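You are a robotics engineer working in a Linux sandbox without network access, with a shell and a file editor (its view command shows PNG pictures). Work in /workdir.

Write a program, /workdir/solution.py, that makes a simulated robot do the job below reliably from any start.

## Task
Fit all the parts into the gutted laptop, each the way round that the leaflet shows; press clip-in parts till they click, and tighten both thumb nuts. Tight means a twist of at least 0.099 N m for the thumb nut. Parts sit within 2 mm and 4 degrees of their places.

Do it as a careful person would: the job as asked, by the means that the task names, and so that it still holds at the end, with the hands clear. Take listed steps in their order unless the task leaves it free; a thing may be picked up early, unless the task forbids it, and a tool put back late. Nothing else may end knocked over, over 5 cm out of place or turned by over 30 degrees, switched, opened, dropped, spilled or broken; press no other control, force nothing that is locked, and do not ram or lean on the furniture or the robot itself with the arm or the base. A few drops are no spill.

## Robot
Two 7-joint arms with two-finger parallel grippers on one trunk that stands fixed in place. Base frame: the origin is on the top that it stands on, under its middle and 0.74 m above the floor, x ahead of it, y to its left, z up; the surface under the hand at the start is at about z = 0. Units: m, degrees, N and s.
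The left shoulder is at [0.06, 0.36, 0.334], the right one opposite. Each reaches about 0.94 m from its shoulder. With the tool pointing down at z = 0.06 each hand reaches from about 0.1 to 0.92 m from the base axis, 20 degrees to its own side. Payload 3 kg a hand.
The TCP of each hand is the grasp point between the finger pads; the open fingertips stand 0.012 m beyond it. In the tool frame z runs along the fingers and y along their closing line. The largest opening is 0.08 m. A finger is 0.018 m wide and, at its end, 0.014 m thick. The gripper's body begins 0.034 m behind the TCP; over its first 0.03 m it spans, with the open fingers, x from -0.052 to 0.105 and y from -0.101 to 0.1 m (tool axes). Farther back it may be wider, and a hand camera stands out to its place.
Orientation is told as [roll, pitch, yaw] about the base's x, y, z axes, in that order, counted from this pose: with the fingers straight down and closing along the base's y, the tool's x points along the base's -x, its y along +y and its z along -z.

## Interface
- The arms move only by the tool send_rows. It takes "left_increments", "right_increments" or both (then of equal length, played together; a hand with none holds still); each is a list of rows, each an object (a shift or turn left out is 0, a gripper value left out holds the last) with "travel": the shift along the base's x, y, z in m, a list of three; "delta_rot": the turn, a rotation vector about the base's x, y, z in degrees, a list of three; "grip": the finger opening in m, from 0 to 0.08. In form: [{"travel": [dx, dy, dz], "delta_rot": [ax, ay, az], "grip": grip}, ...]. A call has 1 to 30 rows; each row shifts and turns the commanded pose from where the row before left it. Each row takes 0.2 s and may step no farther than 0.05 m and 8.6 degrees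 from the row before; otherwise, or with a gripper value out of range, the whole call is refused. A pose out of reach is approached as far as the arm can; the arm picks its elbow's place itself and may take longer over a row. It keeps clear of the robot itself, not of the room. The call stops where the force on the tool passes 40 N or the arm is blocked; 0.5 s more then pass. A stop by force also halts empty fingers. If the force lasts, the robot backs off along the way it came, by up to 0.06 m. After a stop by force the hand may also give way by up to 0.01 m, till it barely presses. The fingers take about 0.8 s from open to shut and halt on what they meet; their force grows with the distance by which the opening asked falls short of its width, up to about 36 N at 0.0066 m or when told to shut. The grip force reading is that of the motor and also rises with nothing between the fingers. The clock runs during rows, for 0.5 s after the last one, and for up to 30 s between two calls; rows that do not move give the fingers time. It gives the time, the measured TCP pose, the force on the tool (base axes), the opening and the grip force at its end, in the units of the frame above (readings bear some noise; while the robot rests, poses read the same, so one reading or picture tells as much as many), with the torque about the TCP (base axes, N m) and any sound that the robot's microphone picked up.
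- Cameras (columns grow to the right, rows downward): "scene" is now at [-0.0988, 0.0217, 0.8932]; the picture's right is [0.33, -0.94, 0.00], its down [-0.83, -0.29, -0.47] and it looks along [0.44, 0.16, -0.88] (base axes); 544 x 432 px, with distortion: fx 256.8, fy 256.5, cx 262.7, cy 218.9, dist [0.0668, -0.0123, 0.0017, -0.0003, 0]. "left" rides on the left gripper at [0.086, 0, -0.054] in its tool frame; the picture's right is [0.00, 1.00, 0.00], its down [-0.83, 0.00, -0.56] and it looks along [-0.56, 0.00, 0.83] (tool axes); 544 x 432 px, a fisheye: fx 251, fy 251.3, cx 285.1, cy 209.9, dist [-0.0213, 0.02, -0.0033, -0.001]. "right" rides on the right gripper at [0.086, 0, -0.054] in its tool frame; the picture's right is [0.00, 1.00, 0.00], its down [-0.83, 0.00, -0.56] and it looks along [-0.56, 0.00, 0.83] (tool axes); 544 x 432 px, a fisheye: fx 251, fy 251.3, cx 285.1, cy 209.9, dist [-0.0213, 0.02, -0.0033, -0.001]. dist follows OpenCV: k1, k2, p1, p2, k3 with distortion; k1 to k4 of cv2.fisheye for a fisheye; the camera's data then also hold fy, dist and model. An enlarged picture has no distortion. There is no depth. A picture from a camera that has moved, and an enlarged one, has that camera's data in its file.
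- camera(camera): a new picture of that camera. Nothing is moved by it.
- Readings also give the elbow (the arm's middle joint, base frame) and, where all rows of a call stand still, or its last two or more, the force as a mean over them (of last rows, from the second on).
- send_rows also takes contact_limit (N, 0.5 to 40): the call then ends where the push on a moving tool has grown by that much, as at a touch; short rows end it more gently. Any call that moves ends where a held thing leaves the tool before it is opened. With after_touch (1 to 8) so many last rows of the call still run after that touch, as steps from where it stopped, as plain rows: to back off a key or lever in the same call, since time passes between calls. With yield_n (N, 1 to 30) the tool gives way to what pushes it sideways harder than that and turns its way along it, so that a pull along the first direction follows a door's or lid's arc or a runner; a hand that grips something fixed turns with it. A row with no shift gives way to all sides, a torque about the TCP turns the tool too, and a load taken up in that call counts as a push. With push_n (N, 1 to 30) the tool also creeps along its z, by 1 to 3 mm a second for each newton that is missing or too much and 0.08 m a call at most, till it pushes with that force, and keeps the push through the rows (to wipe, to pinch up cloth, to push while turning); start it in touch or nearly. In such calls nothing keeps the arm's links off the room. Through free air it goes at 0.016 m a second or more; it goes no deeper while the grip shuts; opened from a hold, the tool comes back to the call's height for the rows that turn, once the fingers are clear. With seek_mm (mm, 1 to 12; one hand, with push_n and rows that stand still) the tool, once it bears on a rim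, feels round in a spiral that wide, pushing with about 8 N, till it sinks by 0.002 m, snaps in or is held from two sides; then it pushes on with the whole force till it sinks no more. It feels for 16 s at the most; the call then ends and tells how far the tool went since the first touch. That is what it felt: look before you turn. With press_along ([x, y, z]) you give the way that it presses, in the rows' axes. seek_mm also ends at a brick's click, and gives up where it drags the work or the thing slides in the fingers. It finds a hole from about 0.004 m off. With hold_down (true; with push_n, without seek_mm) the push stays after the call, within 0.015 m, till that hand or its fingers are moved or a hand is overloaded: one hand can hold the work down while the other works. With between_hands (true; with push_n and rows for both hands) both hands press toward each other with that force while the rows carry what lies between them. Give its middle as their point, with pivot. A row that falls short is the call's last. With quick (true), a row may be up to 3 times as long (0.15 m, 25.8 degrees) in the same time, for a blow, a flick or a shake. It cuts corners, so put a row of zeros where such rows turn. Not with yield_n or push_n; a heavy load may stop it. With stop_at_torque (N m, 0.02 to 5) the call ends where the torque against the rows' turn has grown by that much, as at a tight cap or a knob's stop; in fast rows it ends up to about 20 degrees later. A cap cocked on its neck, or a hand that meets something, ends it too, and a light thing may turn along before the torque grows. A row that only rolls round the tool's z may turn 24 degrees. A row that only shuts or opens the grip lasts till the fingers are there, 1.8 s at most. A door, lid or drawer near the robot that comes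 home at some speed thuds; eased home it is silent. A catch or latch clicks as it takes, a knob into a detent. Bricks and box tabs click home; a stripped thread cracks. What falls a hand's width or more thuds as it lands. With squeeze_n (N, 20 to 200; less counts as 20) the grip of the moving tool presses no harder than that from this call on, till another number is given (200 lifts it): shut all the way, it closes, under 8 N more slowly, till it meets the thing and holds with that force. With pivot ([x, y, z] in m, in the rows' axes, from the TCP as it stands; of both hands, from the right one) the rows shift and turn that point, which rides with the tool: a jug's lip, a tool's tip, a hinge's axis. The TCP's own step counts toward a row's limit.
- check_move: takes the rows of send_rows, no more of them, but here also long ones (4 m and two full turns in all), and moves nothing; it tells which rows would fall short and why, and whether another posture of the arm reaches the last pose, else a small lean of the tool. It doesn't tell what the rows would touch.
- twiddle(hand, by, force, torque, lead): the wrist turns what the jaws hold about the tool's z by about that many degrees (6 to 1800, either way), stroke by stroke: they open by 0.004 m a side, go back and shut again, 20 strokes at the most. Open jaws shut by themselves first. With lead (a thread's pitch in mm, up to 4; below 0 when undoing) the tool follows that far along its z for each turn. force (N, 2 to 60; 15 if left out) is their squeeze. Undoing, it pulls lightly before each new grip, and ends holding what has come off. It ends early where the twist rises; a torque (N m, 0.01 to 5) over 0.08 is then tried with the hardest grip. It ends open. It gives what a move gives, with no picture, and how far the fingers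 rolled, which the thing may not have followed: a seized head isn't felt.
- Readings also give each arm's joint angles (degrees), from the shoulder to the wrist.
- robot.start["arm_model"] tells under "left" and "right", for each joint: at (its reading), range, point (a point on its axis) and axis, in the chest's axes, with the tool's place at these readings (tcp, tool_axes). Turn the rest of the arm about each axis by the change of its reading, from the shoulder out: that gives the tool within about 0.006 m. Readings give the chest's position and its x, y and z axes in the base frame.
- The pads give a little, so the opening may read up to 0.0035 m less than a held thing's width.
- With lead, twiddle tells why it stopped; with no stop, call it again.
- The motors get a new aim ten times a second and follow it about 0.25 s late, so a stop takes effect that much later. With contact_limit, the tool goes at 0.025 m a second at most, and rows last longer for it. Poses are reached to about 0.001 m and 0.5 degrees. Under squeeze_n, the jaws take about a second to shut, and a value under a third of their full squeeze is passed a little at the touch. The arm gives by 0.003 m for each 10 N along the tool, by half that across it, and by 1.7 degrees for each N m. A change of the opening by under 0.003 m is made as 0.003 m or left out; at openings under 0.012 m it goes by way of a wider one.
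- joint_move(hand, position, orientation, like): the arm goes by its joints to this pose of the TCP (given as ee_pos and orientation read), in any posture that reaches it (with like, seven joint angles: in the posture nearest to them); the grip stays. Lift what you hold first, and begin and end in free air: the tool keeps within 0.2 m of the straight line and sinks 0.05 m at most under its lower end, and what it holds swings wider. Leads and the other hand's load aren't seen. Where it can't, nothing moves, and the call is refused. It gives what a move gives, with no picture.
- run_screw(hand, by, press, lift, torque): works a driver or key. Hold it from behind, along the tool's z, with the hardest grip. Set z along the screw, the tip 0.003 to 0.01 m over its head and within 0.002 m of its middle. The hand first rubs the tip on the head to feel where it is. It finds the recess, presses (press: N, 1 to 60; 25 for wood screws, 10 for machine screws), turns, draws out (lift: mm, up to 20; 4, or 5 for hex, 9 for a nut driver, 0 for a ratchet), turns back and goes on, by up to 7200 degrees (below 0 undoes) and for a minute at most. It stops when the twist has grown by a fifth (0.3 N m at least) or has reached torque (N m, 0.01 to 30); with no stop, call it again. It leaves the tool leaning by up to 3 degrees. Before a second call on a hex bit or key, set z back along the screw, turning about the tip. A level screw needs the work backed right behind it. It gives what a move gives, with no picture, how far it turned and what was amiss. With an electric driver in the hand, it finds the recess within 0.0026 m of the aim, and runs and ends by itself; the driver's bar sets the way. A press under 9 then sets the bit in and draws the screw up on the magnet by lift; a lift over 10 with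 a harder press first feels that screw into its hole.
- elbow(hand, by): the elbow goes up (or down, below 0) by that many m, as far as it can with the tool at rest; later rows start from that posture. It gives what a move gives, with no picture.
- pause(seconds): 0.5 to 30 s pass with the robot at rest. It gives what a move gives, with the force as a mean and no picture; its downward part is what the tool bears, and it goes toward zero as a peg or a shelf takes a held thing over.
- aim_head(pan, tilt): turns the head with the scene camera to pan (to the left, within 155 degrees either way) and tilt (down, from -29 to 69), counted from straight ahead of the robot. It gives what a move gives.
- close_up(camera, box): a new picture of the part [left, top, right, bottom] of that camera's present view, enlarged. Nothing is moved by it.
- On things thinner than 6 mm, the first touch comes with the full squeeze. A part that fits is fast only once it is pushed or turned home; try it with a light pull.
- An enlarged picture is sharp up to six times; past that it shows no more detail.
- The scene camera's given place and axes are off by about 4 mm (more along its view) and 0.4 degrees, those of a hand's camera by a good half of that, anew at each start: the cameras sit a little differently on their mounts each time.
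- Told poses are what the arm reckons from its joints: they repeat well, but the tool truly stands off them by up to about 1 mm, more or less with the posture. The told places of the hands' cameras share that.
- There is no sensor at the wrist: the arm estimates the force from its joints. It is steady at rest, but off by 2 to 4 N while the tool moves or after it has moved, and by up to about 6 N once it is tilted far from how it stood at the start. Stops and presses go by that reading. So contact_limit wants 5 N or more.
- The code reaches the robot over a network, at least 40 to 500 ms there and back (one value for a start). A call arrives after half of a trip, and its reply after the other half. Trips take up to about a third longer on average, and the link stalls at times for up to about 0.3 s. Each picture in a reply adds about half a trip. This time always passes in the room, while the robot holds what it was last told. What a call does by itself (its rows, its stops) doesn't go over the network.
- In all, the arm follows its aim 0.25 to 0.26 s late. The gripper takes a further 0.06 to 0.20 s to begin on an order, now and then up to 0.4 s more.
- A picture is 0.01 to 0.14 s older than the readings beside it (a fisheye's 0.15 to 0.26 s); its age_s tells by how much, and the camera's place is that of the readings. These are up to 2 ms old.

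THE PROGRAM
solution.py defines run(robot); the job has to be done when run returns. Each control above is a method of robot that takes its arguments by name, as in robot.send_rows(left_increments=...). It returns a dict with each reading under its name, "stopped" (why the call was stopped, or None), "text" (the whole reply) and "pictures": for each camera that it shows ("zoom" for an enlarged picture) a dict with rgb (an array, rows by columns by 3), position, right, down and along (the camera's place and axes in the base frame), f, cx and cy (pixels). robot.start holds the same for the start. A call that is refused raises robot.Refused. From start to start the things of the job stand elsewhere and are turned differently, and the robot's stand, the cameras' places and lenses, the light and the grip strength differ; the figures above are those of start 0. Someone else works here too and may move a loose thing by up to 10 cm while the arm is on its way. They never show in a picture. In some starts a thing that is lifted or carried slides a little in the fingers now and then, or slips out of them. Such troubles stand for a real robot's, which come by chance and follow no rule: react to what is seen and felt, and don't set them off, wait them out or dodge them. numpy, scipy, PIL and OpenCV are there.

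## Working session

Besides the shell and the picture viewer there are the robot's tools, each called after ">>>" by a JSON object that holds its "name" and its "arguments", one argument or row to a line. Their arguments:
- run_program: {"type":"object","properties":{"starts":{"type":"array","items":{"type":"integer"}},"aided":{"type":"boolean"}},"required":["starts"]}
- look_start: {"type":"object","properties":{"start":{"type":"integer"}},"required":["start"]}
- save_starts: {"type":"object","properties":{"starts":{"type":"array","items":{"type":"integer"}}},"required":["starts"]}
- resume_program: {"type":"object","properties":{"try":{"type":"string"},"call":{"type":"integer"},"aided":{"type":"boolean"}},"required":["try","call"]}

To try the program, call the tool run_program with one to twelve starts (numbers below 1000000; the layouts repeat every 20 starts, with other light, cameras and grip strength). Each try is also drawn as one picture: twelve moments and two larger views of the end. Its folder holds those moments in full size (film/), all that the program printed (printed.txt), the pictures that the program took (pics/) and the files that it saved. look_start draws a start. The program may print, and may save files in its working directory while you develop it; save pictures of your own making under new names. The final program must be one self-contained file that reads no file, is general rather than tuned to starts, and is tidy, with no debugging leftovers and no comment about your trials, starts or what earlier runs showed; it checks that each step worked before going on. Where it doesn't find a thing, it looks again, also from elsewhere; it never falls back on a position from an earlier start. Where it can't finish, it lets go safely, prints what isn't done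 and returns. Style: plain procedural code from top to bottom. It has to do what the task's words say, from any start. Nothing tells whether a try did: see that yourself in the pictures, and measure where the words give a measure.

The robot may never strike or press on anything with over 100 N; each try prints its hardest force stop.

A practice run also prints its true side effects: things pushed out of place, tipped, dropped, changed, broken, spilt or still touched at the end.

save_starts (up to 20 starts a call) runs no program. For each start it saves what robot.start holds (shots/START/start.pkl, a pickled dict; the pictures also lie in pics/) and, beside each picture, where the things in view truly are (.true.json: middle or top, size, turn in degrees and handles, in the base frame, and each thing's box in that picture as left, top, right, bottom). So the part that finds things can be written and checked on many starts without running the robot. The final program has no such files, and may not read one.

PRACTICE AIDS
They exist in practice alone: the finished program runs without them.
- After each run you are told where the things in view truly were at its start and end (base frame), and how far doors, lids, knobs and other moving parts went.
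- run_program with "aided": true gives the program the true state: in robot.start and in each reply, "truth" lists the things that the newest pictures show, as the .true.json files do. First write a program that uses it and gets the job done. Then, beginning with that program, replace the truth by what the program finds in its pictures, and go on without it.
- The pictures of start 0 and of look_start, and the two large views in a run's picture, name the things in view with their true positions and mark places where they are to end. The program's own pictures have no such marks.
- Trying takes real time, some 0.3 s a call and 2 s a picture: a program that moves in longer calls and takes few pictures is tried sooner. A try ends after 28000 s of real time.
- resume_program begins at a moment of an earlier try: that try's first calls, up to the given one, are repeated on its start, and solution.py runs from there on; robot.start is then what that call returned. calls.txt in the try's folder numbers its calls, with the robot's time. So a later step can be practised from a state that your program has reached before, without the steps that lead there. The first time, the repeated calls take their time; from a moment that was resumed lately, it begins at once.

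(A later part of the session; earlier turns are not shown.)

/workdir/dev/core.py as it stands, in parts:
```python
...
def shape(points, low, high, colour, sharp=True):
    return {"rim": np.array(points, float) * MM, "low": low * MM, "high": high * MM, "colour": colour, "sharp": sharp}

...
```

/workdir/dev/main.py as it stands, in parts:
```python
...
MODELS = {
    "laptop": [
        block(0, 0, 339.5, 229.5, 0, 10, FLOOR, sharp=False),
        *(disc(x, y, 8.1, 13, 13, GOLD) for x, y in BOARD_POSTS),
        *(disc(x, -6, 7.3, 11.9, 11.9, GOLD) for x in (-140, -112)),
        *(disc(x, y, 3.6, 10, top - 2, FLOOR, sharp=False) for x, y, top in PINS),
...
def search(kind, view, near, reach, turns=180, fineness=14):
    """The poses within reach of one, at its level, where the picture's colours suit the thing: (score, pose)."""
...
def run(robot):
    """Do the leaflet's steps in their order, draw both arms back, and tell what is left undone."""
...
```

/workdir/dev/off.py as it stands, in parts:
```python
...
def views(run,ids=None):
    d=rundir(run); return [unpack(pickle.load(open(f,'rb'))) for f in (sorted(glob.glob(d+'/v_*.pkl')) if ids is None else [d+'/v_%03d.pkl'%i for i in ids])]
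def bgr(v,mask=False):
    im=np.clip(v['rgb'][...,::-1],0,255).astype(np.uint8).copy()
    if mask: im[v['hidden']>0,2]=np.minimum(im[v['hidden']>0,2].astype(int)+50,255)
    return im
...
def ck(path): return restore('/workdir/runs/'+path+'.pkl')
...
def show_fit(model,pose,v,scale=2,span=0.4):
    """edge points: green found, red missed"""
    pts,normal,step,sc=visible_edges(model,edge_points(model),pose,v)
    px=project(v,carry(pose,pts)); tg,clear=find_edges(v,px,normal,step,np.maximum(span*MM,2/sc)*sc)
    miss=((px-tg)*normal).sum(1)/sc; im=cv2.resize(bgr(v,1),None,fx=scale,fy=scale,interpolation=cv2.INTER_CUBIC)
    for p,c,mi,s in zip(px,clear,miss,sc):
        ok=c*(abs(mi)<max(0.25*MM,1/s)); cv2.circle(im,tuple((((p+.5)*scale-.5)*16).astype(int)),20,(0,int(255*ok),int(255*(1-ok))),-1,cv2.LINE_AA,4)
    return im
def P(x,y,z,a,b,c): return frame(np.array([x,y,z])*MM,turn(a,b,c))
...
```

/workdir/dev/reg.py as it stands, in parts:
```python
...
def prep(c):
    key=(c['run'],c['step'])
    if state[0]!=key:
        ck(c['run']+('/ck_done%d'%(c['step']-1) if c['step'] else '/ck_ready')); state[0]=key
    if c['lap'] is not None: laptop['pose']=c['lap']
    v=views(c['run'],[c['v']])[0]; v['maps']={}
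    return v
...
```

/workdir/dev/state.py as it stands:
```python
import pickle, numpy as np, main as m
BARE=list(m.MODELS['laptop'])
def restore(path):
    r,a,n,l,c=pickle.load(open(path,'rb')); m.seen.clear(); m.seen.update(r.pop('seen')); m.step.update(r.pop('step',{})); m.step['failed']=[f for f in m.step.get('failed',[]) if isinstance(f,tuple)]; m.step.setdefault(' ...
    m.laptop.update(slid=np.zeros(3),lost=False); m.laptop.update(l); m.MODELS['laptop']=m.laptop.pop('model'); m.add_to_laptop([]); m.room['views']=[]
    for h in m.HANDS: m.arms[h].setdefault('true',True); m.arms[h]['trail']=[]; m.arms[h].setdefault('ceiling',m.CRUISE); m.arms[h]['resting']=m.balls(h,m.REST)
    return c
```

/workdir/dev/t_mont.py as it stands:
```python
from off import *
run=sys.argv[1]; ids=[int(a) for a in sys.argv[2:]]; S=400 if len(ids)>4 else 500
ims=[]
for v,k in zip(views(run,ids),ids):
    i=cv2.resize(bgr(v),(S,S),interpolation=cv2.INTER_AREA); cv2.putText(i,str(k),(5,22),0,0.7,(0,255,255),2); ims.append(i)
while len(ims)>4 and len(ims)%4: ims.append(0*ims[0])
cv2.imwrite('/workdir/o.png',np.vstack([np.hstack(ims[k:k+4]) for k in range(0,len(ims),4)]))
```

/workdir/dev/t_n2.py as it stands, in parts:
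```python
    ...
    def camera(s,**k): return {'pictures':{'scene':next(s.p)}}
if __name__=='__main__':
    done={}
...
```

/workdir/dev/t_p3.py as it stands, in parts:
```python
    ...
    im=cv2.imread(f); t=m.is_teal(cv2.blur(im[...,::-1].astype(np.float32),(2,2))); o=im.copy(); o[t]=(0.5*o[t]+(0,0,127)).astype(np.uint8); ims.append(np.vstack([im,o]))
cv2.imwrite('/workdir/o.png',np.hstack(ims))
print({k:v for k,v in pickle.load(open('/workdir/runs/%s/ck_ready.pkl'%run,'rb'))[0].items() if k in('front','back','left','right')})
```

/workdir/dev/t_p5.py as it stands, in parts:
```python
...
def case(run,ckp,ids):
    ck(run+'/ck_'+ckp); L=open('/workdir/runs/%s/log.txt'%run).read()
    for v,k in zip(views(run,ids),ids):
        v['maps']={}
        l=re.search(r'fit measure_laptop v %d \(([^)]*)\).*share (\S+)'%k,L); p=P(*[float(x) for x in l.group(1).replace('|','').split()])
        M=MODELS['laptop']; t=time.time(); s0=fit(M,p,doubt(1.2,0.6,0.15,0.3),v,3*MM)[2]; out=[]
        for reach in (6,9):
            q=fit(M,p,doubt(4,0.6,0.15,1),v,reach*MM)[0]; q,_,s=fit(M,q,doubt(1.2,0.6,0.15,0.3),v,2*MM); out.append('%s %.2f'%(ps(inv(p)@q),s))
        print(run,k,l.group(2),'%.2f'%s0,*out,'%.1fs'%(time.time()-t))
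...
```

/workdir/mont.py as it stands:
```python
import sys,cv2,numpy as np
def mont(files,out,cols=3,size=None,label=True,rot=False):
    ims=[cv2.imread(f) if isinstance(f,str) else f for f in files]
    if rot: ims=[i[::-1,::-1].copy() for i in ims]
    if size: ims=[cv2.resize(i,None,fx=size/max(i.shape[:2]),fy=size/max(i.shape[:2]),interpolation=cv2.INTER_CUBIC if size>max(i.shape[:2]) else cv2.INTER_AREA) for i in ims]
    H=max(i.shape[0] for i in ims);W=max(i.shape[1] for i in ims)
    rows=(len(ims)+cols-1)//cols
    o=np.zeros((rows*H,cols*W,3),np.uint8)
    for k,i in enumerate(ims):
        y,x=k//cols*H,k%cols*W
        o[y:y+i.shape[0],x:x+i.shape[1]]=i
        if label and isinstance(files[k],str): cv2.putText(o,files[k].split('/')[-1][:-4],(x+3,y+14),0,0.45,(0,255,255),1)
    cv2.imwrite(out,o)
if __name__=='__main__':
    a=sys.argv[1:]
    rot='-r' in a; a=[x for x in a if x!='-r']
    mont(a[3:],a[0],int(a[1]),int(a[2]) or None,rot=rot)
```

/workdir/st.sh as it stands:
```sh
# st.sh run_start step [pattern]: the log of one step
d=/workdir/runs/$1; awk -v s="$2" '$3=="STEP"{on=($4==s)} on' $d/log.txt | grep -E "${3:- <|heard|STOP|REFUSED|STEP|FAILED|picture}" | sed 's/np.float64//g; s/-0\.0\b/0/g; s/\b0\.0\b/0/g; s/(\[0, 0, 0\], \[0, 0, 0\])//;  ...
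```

View /workdir/o1.png

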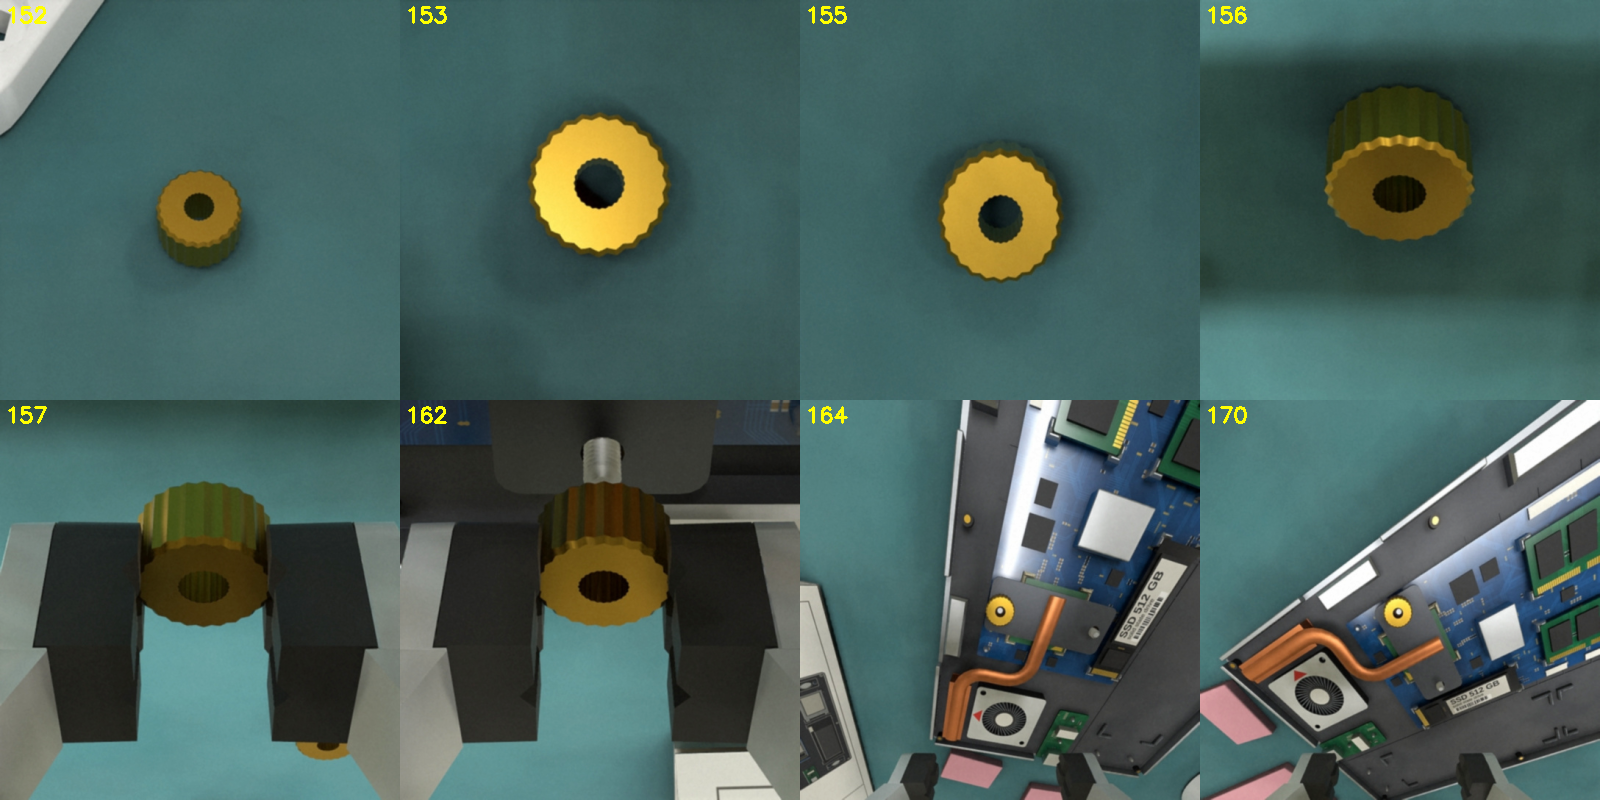

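```bash
cd /workdir; cat > dev/t_q1.py <<'EOF'
import re,glob,numpy as np,collections
out=[]
for f in sorted(glob.glob('/workdir/runs/0[5-7]*_start*/log.txt')):
    kind=None; L=open(f).read().split('\n'); slips=0
    for i,l in enumerate(L):
        m=re.search(r' STEP (\d+) (.*)',l)
        if m: kind=m.group(2); slips=0
        if 'SAY' in l and ('held thing left' in l or 'slipped' in l): slips+=1
        if kind=='thumb nut' and '<set_in' in l and 'TROUBLE' not in l:
            r=next((x for x in L[i:] if '<screw_down' in x),'').split()[-1]
            out.append((float(l.split()[-1]),r,slips,f.split('/')[-2]))
a=np.array([o[0] for o in out]); print(len(a),np.percentile(a,[0,1,5,50,95,100]))
print([o for o in out if o[0]<1.5 or o[1]!='True' or o[2]])
EOF
python dev/t_q1.py; grep -n "truly\|thumb" runs/070_start126/printed.txt | head; ls runs/070_start126 | grep -v "^v_\|^ck_"; W=200 sh st.sh 070_start126 10 'send|<' | sed -n '/<pick (-0.13/,/<set_in/p' | tail -16
```

```text
1:FAILED 10 thumb nut
2:10 left hand was stopped: stopped in row 4 (left hand): held th; 10 thumb nut does not go home. x9; 13 hinge cover has slid too far in fingers.
calls.txt
film
film.png
log.txt
pics
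printed.txt
solution.py
893 send l ([0.3, 0.4, -4.0], [0, 0.3, 0]) (412.4 232.3 69.4) [0, -0.1, 0.3] F [0.1, -0.8, 0.8] gap 0.0146 gf 38.2 
894 send l ([-0.4, 0, -4.0]) (412.2 232.4 65.5) [0, -0.1, 0.3] F [0.3, -0.9, 0.4] gap 0.0146 gf 38.0 
897 send l ([-0.5, 0, -4.0]) (411.6 232.3 61.2) [0, -0.1, 0.3] F [1.0, 0.4, 1.5] gap 0.0146 gf 38.1 
898 send l ([0, 0, -4.0]) (411.3 232.7 57.1) [0, -0.1, 0.3] F [2.0, 0.7, 0.6] gap 0.0146 gf 37.7 
899 send l ([0.2, -0.3, -2.8]) (411.5 232.3 54.7) [0, -0.1, 0.3] F [1.6, 0.9, 0.4] gap 0.0146 gf 37.9 
900 send l ([0, 0, -0.5]) (411.5 232.5 53.8) [0, -0.1, 0.3] F [1.5, 1.2, 1.3] gap 0.0146 gf 38.4 
903 send l ([0.2, 0, -1.5]) (411.6 232.5 52.7) [0, -0.1, 0.3] F [1.5, 0.4, 1.1] gap 0.0146 gf 37.7 
904 send l ([0.2, 0, -1.5]) (412.0 232.4 50.9) [0, -0.1, 0.3] F [0.9, 0, 1.3] gap 0.0146 gf 38.3 
905 send l ([-0.2, 0, -1.5]) (412.3 232.2 49.5) [0, -0.1, 0.3] F [1.0, 0, 1.8] gap 0.0146 gf 38.6 
906 send l ([-0.4, 0.2, -0.8]) (411.4 232.3 48.2) [0, -0.1, 0.3] F [0.9, -0.2, 1.8] gap 0.0146 gf 37.6 
907 send l ([0, 0, -1.5]) (411.4 232.3 47.2) [0, -0.1, 0.3] F [0.8, 0.8, 1.8] gap 0.0146 gf 38.0 
908 send l ([0, 0, -1.5]) (411.8 232.2 45.3) [0, -0.1, 0.3] F [0.8, 1.0, 1.4] gap 0.0146 gf 38.2 
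909 send l ([0, 0, -1.5]) (411.4 232.1 43.6) [0, -0.1, 0.3] F [-0.2, 0.3, 1.2] gap 0.0146 gf 38.1 
910 send l ([0, 0, -0.5]) (411.4 232.1 43.7) [0, -0.1, 0.3] F [-0.2, 0.2, 1.1] gap 0.0146 gf 38.1 
911 send l ([0, 0, -0.5]) (411.4 232.1 42.5) [0, -0.1, 0.3] F [-0.1, 0.1, 1.0] gap 0.0146 gf 38.2 
911 <set_in -0.7Traceback (most recent call last):
  File "/workdir/dev/t_q1.py", line 10, in <module>
    r=next((x for x in L[i:] if '<screw_down' in x),'').split()[-1]
      ~~~~~~~~~~~~~~~~~~~~~~~~~~~~~~~~~~~~~~~~~~~~~~~~~~~~~~~~~^^^^
IndexError: list index out of range
```

```bash
cd /workdir; sed -i "s/if '<screw_down' in x),'')/if '<screw_down' in x),'?')/" dev/t_q1.py; python dev/t_q1.py; python dev/t_mont.py 070_start126 165 167 169 171 > /dev/null; cp o.png o1.png; W=200 sh st.sh 070_start126 11 'picture' | tail -3
```

```text
220 [-0.8   -0.581  0.3    1.6    2.2    3.1  ]
[(-0.5, 'False', 0, '050_start12'), (-0.1, 'False', 0, '050_start12'), (-0.2, 'False', 0, '050_start12'), (-0.8, 'False', 0, '050_start12'), (-0.2, 'False', 0, '050_start12'), (0.0, 'False', 0, '050_start12'), (-0.6, 'False', 0, '050_start12'), (0.0, 'False', 0, '050_start12'), (1.4, 'True', 0, '050_start7'), (0.9, 'True', 0, '050_start7'), (1.4, 'True', 0, '050_start8'), (1.4, '?', 0, '059_start3'), (1.9, '?', 0, '059_start3'), (0.9, 'True', 0, '061_start0'), (1.3, 'True', 0, '061_start10'), (1.4, 'True', 0, '061_start11'), (1.4, 'True', 0, '061_start12'), (1.3, 'True', 0, '061_start5'), (1.5, 'True', 1, '061_start6'), (1.0, 'True', 0, '062_start27'), (1.3, 'True', 0, '062_start28'), (1.0, 'True', 0, '062_start30'), (1.4, 'True', 0, '062_start34'), (0.9, 'True', 0, '062_start36'), (1.1, 'True', 0, '062_start37'), (1.1, 'True', 0, '064_start21'), (1.3, 'True', 0, '064_start25'), (1.3, 'True', 0, '064_start38'),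 (1.1, 'True', 0, '064_start39'), (1.4, 'True', 0, '064_start53'), (1.1, 'True', 0, '064_start53'), (1.4, 'False', 0, '065_start29'), (1.3, 'True', 0, '065_start40'), (1.4, 'True', 0, '065_start47'), (1.4, 'True', 0, '065_start54'), (-0.5, 'False', 1, '065_start56'), (1.3, 'True', 0, '065_start57'), (1.3, 'True', 0, '066_start46'), (1.4, 'True', 0, '066_start52'), (1.3, 'True', 0, '066_start73'), (1.3, 'True', 0, '066_start75'), (0.3, 'True', 0, '068_start107'), (1.6, 'False', 0, '068_start111'), (1.4, 'True', 0, '068_start111'), (1.4, 'True', 0, '068_start63'), (1.2, 'True', 0, '068_start63'), (0.8, 'True', 0, '068_start64'), (0.3, 'True', 0, '068_start67'), (1.4, 'True', 0, '069_start114'), (1.4, 'True', 0, '069_start117'), (1.4, 'True', 0, '069_start118'), (1.8, 'True', 1, '069_start127'), (1.4, 'True', 0, '069_start127'), (1.2, 'True', 0, '069_start131'), (1.3, 'True', 0, '070_start122'), (-0.7, 'False', 1, '070_start126'), (1.8, 'True', 1, '070_start135')]
1199 picture 191 right [0.37 0.231 0.026] 0.12
1221 picture 192 right [0.352 0.233 0.023] 0.12
1222 picture 193 right [0.345 0.231 0.031] 0.021315
```

View /workdir/o1.png

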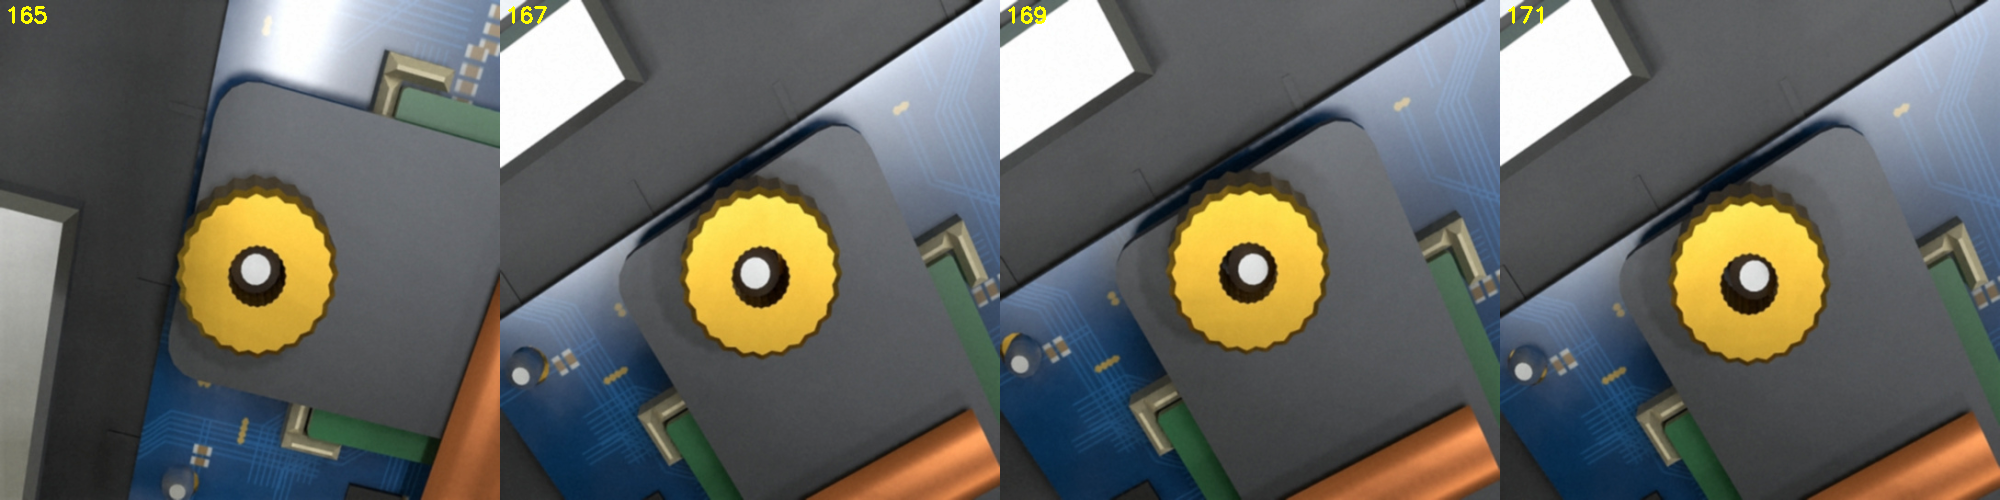

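```bash
cd /workdir; cat runs/065_start56/printed.txt | cut -c1-400; for s in 10 11; do W=170 sh st.sh 065_start56 $s ' <|STOP|SAY|twid' | grep -v "<fit_part\|best_plan" | head -28; done; echo; for s in 10 11; do W=150 sh st.sh 050_start12 $s ' <|STOP|SAY' | grep -v "<fit_part\|best_plan" | head -12; done
```

```text
FAILED 11 thumb nut
FAILED 12 hinge cover
the laptop is not to be found
FAILED 13 hinge cover
the laptop is not to be found
FAILED 14 charging jack
the laptop is not to be found
FAILED 15 hard disk
the laptop is not to be found
FAILED 16 battery
the laptop is not to be found
FAILED 17 speaker
the laptop is not to be found
FAILED 18 speaker
the laptop is not to be found
0 left arm was stopped: stopped (left hand): held thing left t; 8 left arm was stopped: stopped (left hand): held thing left t; 11 left arm was stopped: stopped (left hand): held thing left t; 11 thumb nut has slid too far in fingers.; 11 thumb nut does not go home.; 11 thumb nut does not lie right in its place.; 11 thumb nut is not where it was. x4; 11 Looking all over table for thumb nut. x8; 11
906 <locate ('thumb nut', '(388.47 11.86 -0.18 | 0.01 -0.01 -90.38)')
930 <pick (0.67 0.25 -0.64 | 0.09 -0.06 0.09)
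954 <set_in 1.7
956 twid r {'by': 720.0, 'lead': 0.8, 'torque': 0.125} (361.9 310.5 42.9) [0.6, -0.5, 89.0] F [1.0, -1.9, 1.2] gap 0.0252 gf 0 fingers rolled: 720.0 / strokes: 6
957 twid r {'by': 720.0, 'lead': 0.8, 'torque': 0.125} (362.9 310.5 41.6) [1.2, -0.6, 88.8] F [0.1, -2.3, 0.7] gap 0.025 gf 0 fingers rolled: 720.0 / strokes: 6
958 twid r {'by': 720.0, 'lead': 0.8, 'torque': 0.125} (361.3 310.4 40.1) [1.0, 0.5, 32.0] F [1.0, -1.9, 0.6] gap 0.025 gf 0.1 STOP the twist at the wrist rose to the tor
959 twid r {'by': 120, 'lead': 0.8, 'torque': 0.15625, 'force': 36} (361.1 310.5 40.1) [0.9, 0.5, 28.9] F [1.4, -2.1, 1.2] gap 0.0247 gf 0 STOP the twist at the wrist ros
960 <screw_down True
965 <inspect (-0.19 -0.03 -0.26 | -0.31 -0.14 -0.16)
972 <locate ('thumb nut', '(117.02 -118.13 -0.19 | 0.00 -0.01 -90.87)')
993 <pick (0.37 -0.34 -0.54 | -0.11 0.05 0.18)
996 join l 6.0 (301.7 312.3 70.5) [-0.3, 0, -0.8] F [-0.7, 0.2, -0.5] gap 0 gf 24.3 STOP stopped (left hand): the held thing left the tool; the commanded pose is now the 
996 <set_in TROUBLE the left arm was stopped: stopped (left hand): the held thing left the tool; the commanded pose is now the measured one
996 SAY Trouble: the left arm was stopped: stopped (left hand): the held thing left the tool; the commanded pose is now the measured one.
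998 <locate ('thumb nut', '(301.25 311.26 28.78 | -1.75 -2.47 -91.01)')
1025 <pick TROUBLE the thumb nut has slid too far in the fingers
1025 SAY Trouble: the thumb nut has slid too far in the fingers.
1037 <lay_down 
1039 <locate ('thumb nut', '(302.75 313.17 23.78 | -1.71 1.75 -92.88)')
1059 <pick (0.45 0.23 2.85 | 0.45 -0.33 0.22)
1081 <set_in -0.5
1083 twid r {'by': 720.0, 'lead': 0.8, 'torque': 0.125} (300.9 310.8 43.4) [-0.9, -0.8, 110.3] F [1.7, -4.3, 1.8] gap 0.0247 gf 0 fingers rolled: 720.0 / strokes: 6
1084 twid r {'by': 720.0, 'lead': 0.8, 'torque': 0.125} (300.9 310.4 44.5) [-0.8, -1.1, 109.6] F [2.1, -2.2, 1.0] gap 0.0247 gf 0.1 fingers rolled: 720.0 / strokes: 6
1085 twid r {'by': 415.59218183135545, 'lead': 0.8, 'torque': 0.125} (300.3 311.6 44.3) [0, -0.8, 53.5] F [0.5, -2.2, 0.7] gap 0.0247 gf 0 fingers rolled: 416.0 / strokes
1086 twid r {'by': 120, 'lead': 0.8, 'torque': 0.15625, 'force': 36} (301.5 311.2 43.8) [0.1, -1.0, 53.4] F [1.5, -2.1, 0.5] gap 0.0247 gf 0 fingers rolled: 120.0 / strok
1087 <screw_down False
1092 <inspect (-0.35 0.56 0.03 | -0.06 -0.09 -0.66)
1109 twid r {'by': 720.0, 'lead': 0.8, 'torque': 0.125} (292.2 318.7 42.8) [0.4, 0.2, 170.0] F [0.7, -2.9, 2.3] gap 0 gf 24.4 STOP the grip shut on nothing fingers rolled
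1110 twid r {'by': 120, 'lead': 0.8, 'torque': 0.15625, 'force': 36} (292.2 318.7 42.8) [0.3, 0.2, 170.0] F [0.7, -2.9, 2.3] gap 0 gf 24.5 STOP the jaws are shut, and hol
1111 <screw_down False
1111 <tighten_again False
1111 SAY Trouble: the thumb nut does not go home.
1121 <inspect False
1121 SAY Trouble: the thumb nut does not lie right in its place.
1127 <find_laptop (268.18 285.21 0.06 | -0.02 0.04 -95.38)
1139 <locate ('thumb nut', '(371.05 -80.74 -0.32 | 0.00 0.00 -87.93)')
1142 <pick TROUBLE the thumb nut is not where it was

2343 <locate ('thumb nut', '(516.24 -0.94 -0.35 | 0.00 -0.00 -91.99)')
2362 <pick (-0.00 0.11 -0.53 | -0.23 0.23 -0.02)
2385 <set_in -0.5
2392 <screw_down False
2402 <inspect False
2404 <locate ('thumb nut', '(426.85 111.89 24.02 | 0.55 -0.07 -91.40)')
2411 <pick TROUBLE the thumb nut is not where it was
2414 <locate ('thumb nut', '(426.88 111.69 21.56 | 0.78 -0.15 -91.90)')
2434 <pick (1.04 -0.05 -0.11 | 0.16 -0.09 0.26)
2456 <set_in -0.1
2458 twid l {'by': 720.0, 'lead': 0.8, 'torque': 0.125} (426.9 105.4 41.2) [0.2, 0, -90.6] F [1.0, 2.2, -0.4] gap 0.0003 gf 0.1 STOP the grip shut on 
2459 twid l {'by': 120, 'lead': 0.8, 'torque': 0.15625} (426.9 105.4 41.2) [0.2, 0, -90.6] F [0.8, 2.3, -0.3] gap 0.0003 gf 0.1 STOP the jaws are shut
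2603 <locate ('thumb nut', '(418.07 110.26 21.97 | 0.74 -0.33 -91.91)')
2623 <pick (0.35 0.50 0.28 | 0.21 -0.52 0.01)
2644 <set_in -0.2
2646 twid l {'by': 720.0, 'lead': 0.8, 'torque': 0.125} (367.9 107.7 39.3) [-0.2, 0.9, -101.1] F [0.6, 0.6, 1.5] gap 0 gf 6.8 STOP the grip shut on no
2647 twid l {'by': 120, 'lead': 0.8, 'torque': 0.15625} (367.9 107.7 39.3) [-0.2, 0.9, -101.1] F [0.8, 0.8, 1.2] gap 0 gf 6.4 STOP the jaws are shut, 
2648 <screw_down False
2657 <inspect False
2659 <locate ('thumb nut', '(364.45 109.30 10.19 | -0.10 -0.68 -92.90)')
2661 <clear_place (382.00 358.00 -0.40 | 0.00 0.00 0.00)
2683 <pick (0.82 0.02 -0.81 | -0.04 -0.15 -0.13)
2696 <lay_down 
2699 <locate ('thumb nut', '(393.94 361.99 -0.32 | 0.01 0.00 -91.04)')
```

```bash
cd /workdir; cat > dev/t_q2.py <<'EOF'
import re,glob,numpy as np,collections
c=collections.defaultdict(lambda:[0,0,0,0]); n=0; hs=[]
for f in sorted(glob.glob('/workdir/runs/0[67]*_start*/log.txt')):
    if int(f.split('/')[-2][:3])<61: continue
    t=open(f).read()
    if 'STEP 0' not in t: continue
    n+=1
    for s in t.split(' STEP ')[1:]:
        kind=s.split('\n')[0].split(' ',1)[1]; says=[l for l in s.split('\n') if ' SAY ' in l]
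        slip=any('held thing left' in l or 'slipped' in l for l in says); slid=any('slid too far' in l for l in says); bad='FAILED' in s
        c[kind][0]+=slip; c[kind][1]+=slip and bad; c[kind][2]+=slid; c[kind][3]+=slid and bad
print(n,'runs: kind, slips, of them failed, slid, of them failed')
for k,v in c.items(): print(k,v)
EOF
python dev/t_q2.py; for r in 070_start134 070_start135 070_start120; do W=170 sh st.sh $r 12 'check_load|<pick|SAY' | head -9; done
```

```text
96 runs: kind, slips, of them failed, slid, of them failed
main board [11, 0, 0, 0]
processor [1, 0, 0, 0]
solid state stick [0, 0, 0, 0]
wifi card [3, 2, 2, 1]
ram module [2, 0, 0, 0]
coin cell [2, 0, 8, 0]
cooling fan [7, 0, 0, 0]
port board [2, 0, 2, 0]
heat sink [3, 0, 0, 0]
thumb nut [5, 2, 1, 1]
hinge cover [0, 0, 17, 0]
charging jack [1, 0, 0, 0]
hard disk [4, 0, 0, 0]
battery [4, 0, 1, 0]
speaker [6, 0, 1, 0]
1075 fit check_load v 192 (83.69 -99.35 50.84 | 0.28 -0.61 21.13) d (0.03 0.02 0.16 | 0.28 -0.57 0.11) ±(0.22 0.14 0.08 | 0.25 0.26 0.37) share 0.82
1075 fit check_load v 192 (83.67 -99.49 50.95 | 0.64 -0.94 20.68) d (-0.04 -0.10 0.27 | 0.64 -0.90 -0.34) ±(0.27 0.22 0.11 | 0.33 0.62 1.08) share 0.82
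1075 fit check_load v 192 (83.64 -99.36 50.91 | 1.13 -0.77 20.92) d (-0.02 0.03 0.23 | 1.13 -0.73 -0.10) ±(0.39 1.50 0.74 | 1.67 0.62 1.06) share 0.82
1075 <pick (-0.98 0.20 -1.06 | 0.71 -0.28 -0.10)
1080 fit check_load v 193 (475.56 365.31 50.63 | 0.05 0.86 -88.41) d (0.01 -0.04 -0.07 | 0.15 -0.07 0.01) ±(0.31 0.14 0.09 | 0.28 0.31 0.39) share 0.24
1080 fit check_load v 193 (475.54 365.38 50.61 | 0.45 0.46 -88.42) d (-0.06 -0.05 -0.08 | 0.55 -0.46 0.00) ±(0.69 0.22 0.13 | 0.42 0.87 1.45) share 0.30
1080 fit check_load v 193 (473.67 365.32 51.06 | 19.23 0.03 -89.26) d (-0.06 -1.93 0.36 | 19.34 -0.90 -0.84) ±(0.23 0.56 0.46 | 2.19 1.17 0.96) share 0.62
1080 SAY Trouble: the hinge cover has slid too far in the fingers.
1123 fit check_load v 197 (83.30 -101.76 49.92 | 0.11 0.14 20.75) d (-0.04 0.04 0.15 | 0.12 0.18 -0.09) ±(0.30 0.14 0.08 | 0.24 0.24 0.37) share 0.81
1822 fit check_load v 427 (403.03 -151.57 52.08 | -0.16 0.01 -75.35) d (-0.01 -0.01 -0.13 | -0.16 0.01 -0.01) ±(0.29 0.12 0.10 | 0.28 0.30 0.32) share 0.86
1822 fit check_load v 427 (403.09 -151.52 52.01 | -0.32 -0.01 -75.38) d (-0.04 0.06 -0.21 | -0.32 -0.01 -0.04) ±(0.65 0.18 0.14 | 0.42 0.79 0.89) share 0.84
1822 fit check_load v 427 (402.94 -151.57 52.09 | -1.04 0.01 -75.35) d (-0.03 -0.09 -0.12 | -1.04 0.01 -0.01) ±(0.65 1.47 1.07 | 2.97 0.78 0.89) share 0.84
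1822 <pick (-0.44 -0.13 -0.27 | 0.09 0.06 0.15)
1824 fit check_load v 428 (389.17 260.15 51.99 | 0.14 0.25 -91.02) d (-0.01 -0.16 -0.22 | 0.04 0.05 0.01) ±(0.30 0.12 0.11 | 0.29 0.35 0.34) share 0.29
1824 fit check_load v 428 (389.21 260.56 51.61 | 0.17 3.06 -92.06) d (-0.42 -0.13 -0.60 | 0.07 2.86 -1.03) ±(0.71 0.19 0.18 | 0.49 1.18 1.27) share 0.17
1824 fit check_load v 428 (386.98 259.48 53.28 | 9.77 -0.84 -90.68) d (0.70 -2.34 1.08 | 9.66 -1.03 0.36) ±(0.29 0.51 0.47 | 3.41 1.53 1.01) share 0.58
1824 SAY Trouble: the hinge cover has slid too far in the fingers.
1864 fit check_load v 432 (402.51 -150.56 53.18 | -0.33 0.27 -75.72) d (-0.04 0.42 0.50 | -0.26 0.28 -0.14) ±(0.30 0.12 0.09 | 0.27 0.31 0.33) share 0.78
999 fit check_load v 176 (504.54 58.65 52.62 | -0.13 0.04 165.29) d (-0.01 0.31 0.36 | -0.17 0.16 -0.07) ±(0.29 0.12 0.09 | 0.27 0.30 0.32) share 0.88
999 fit check_load v 176 (504.50 58.80 52.74 | -0.28 0.08 165.34) d (0.06 0.17 0.48 | -0.32 0.20 -0.02) ±(0.67 0.18 0.14 | 0.42 0.80 0.88) share 0.88
999 fit check_load v 176 (504.48 58.81 52.73 | -0.57 0.14 165.39) d (0.09 0.17 0.47 | -0.61 0.26 0.03) ±(0.67 1.50 1.09 | 3.09 0.80 0.88) share 0.88
999 <pick (-0.71 0.35 -0.71 | -0.04 0.33 0.21)
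1002 fit check_load v 177 (437.93 372.48 52.02 | 0.26 -0.37 -85.13) d (-0.01 0.28 0.38 | -0.08 0.05 -0.09) ±(0.29 0.12 0.11 | 0.29 0.33 0.32) share 0.71
1002 fit check_load v 177 (437.67 372.46 52.36 | 0.61 -0.69 -85.47) d (-0.01 0.03 0.73 | 0.27 -0.27 -0.42) ±(0.65 0.18 0.15 | 0.44 0.98 1.01) share 0.72
1002 fit check_load v 177 (437.78 372.51 52.39 | 1.86 0.05 -84.80) d (-0.05 0.14 0.75 | 1.52 0.48 0.24) ±(0.64 1.45 1.10 | 3.49 0.95 0.95) share 0.75
1008 fit check_load v 179 (437.42 373.11 31.33 | -0.26 0.01 -85.17) d (0.00 0.14 0.15 | -0.09 -0.07 -0.03) ±(0.30 0.12 0.10 | 0.29 0.30 0.33) share 0.52
1008 fit check_load v 179 (437.37 373.16 31.39 | -0.35 -0.41 -85.64) d (-0.05 0.09 0.20 | -0.18 -0.48 -0.50) ±(0.69 0.18 0.14 | 0.45 0.81 0.96) share 0.51
```

```bash
cd /workdir; cat > dev/t_q3.py <<'EOF'
from off import *
import re
ims=[]
for f in sorted(glob.glob('/workdir/runs/0[67]*_start*/log.txt'))[::-1]:
    L=open(f).read().split('\n')
    for i,l in enumerate(L):
        if 'SAY' in l and sys.argv[1]+' has slid' in l and len(ims)<15:
            x=[y for y in L[i-8:i] if 'fit check_load' in y][-3:]; k=int(x[0].split(' v ')[1].split()[0]); run=f.split('/')[-2]
            im=cv2.resize(bgr(views(run,[k])[0]),(360,360),interpolation=cv2.INTER_AREA)
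            cv2.putText(im,run[:3]+'_'+run[9:]+' %d '%k+' '.join(y.split()[-1] for y in x),(5,22),0,0.55,(0,255,255),2); ims.append(im)
while len(ims)%5: ims.append(0*ims[0])
cv2.imwrite('/workdir/o.png',np.vstack([np.hstack(ims[k:k+5]) for k in range(0,len(ims),5)]))
EOF
python dev/t_q3.py "hinge cover"; cp o.png o1.png
```

```text
(no output)
```

View /workdir/o1.png

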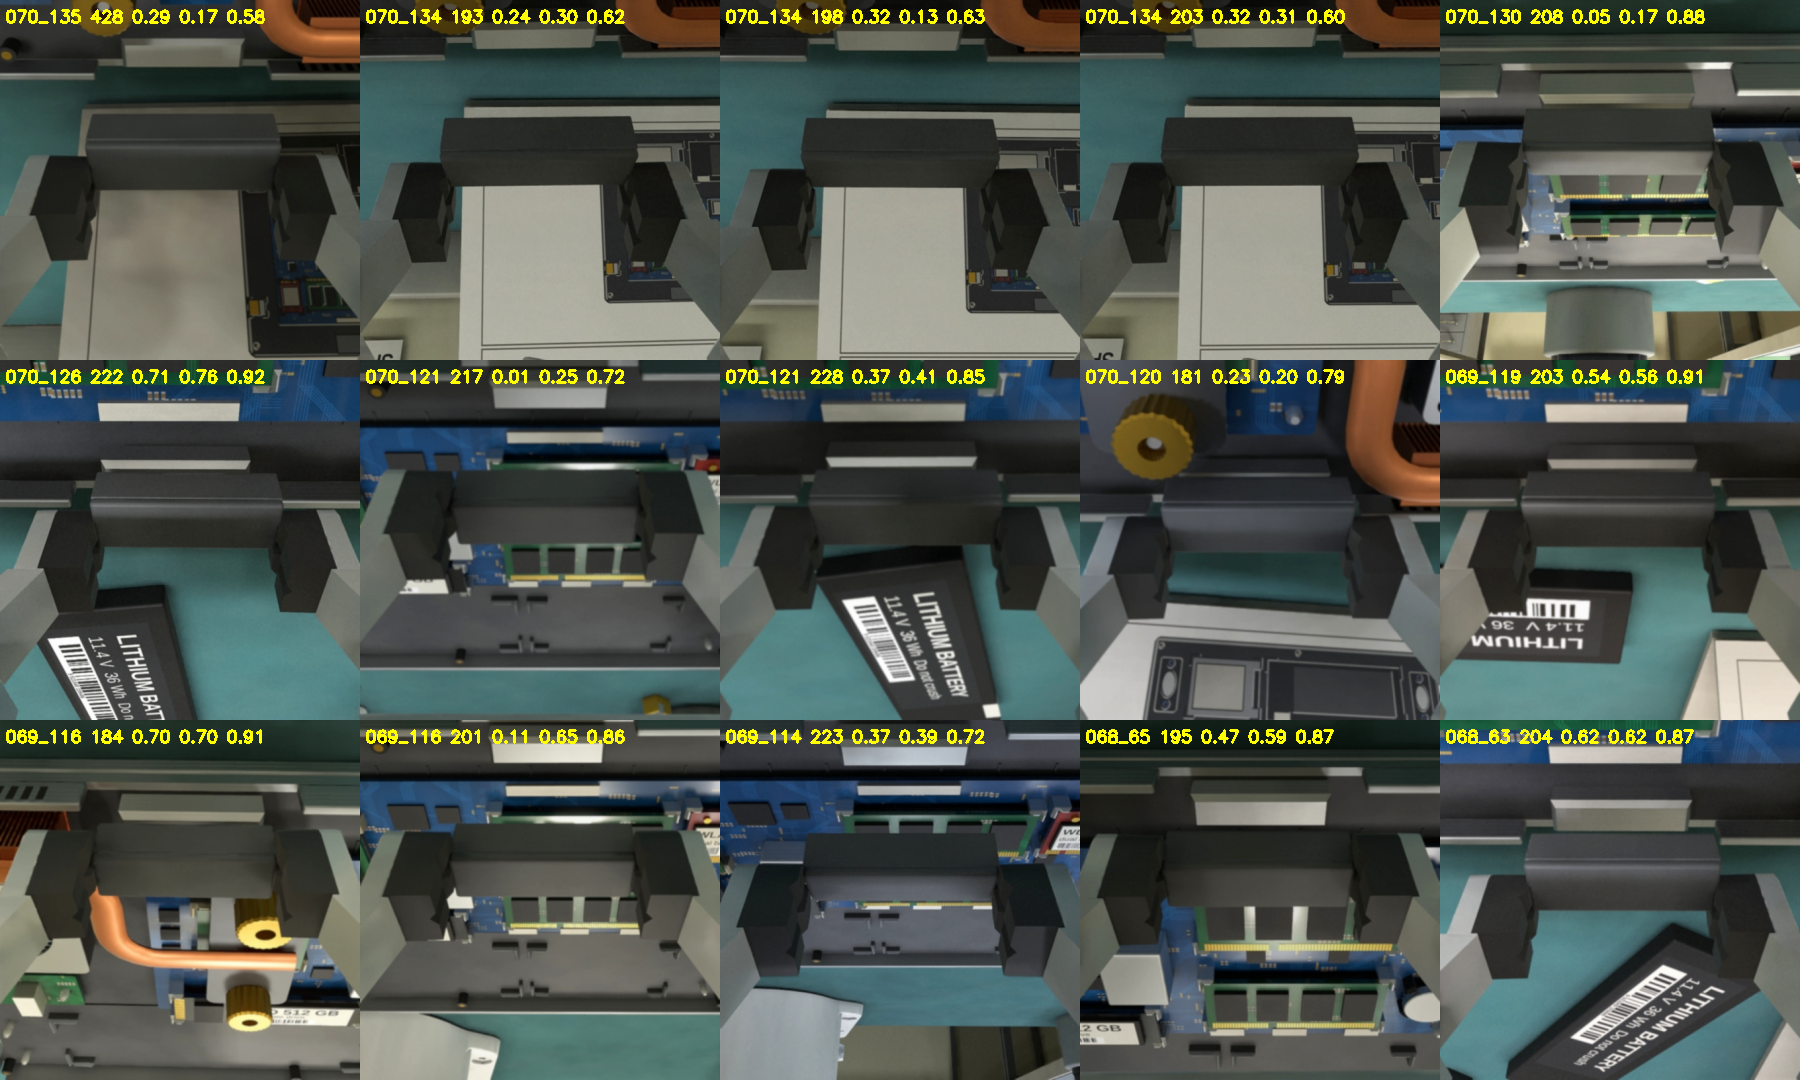

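```bash
cd /workdir; cat > dev/t_q4.py <<'EOF'
from off import *
import re
def nums(s): return [float(x) for x in s.replace('|','').split()]
def cases(kind,pat='0[67]*'):
    for f in sorted(glob.glob('/workdir/runs/%s_start*/log.txt'%pat))[::-1]:
        run=f.split('/')[-2]
        if int(run[:3])<64: continue
        L=open(f).read().split('\n'); k=None; trip=[]
        for i,l in enumerate(L):
            mm=re.search(r' STEP (\d+) (.*)',l)
            if mm: k=mm.group(2); n=int(mm.group(1))
            if 'fit check_load' in l and k==kind:
                g=re.findall(r'\(([^)]*)\)',l); trip.append((P(*nums(g[0]))@inv(P(*nums(g[1]))),float(l.split()[-1]),int(l.split(' v ')[1].split()[0]),P(*nums(g[0]))))
                if len(trip)==3:
                    yield run,n,trip,any('has slid' in x for x in L[i+1:i+5]); trip=[]
if __name__=='__main__':
    ims=[]; kind=sys.argv[1]
    for run,n,trip,said in cases(kind):
        if said and len(ims)<15:
            ck(run+'/ck_done%d'%(n-1)); v=views(run,[trip[0][2]])[0]
            im=show_fit(MODELS[kind],trip[0][0],v,1); h=im.shape[0]
            im=cv2.resize(np.clip(im[h//5:h*13//20]*1.5,0,255).astype(np.uint8),(640,288),interpolation=cv2.INTER_AREA)
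            cv2.putText(im,run[:3]+'_'+run[9:]+' %d '%trip[0][2]+' '.join(str(t[1]) for t in trip),(5,22),0,0.55,(0,255,255),2); ims.append(im)
    while len(ims)%3: ims.append(0*ims[0])
    cv2.imwrite('/workdir/o.png',np.vstack([np.hstack(ims[k:k+3]) for k in range(0,len(ims),3)]))
EOF
python dev/t_q4.py "hinge cover"; cp o.png o1.png
```

```text
(no output)
```

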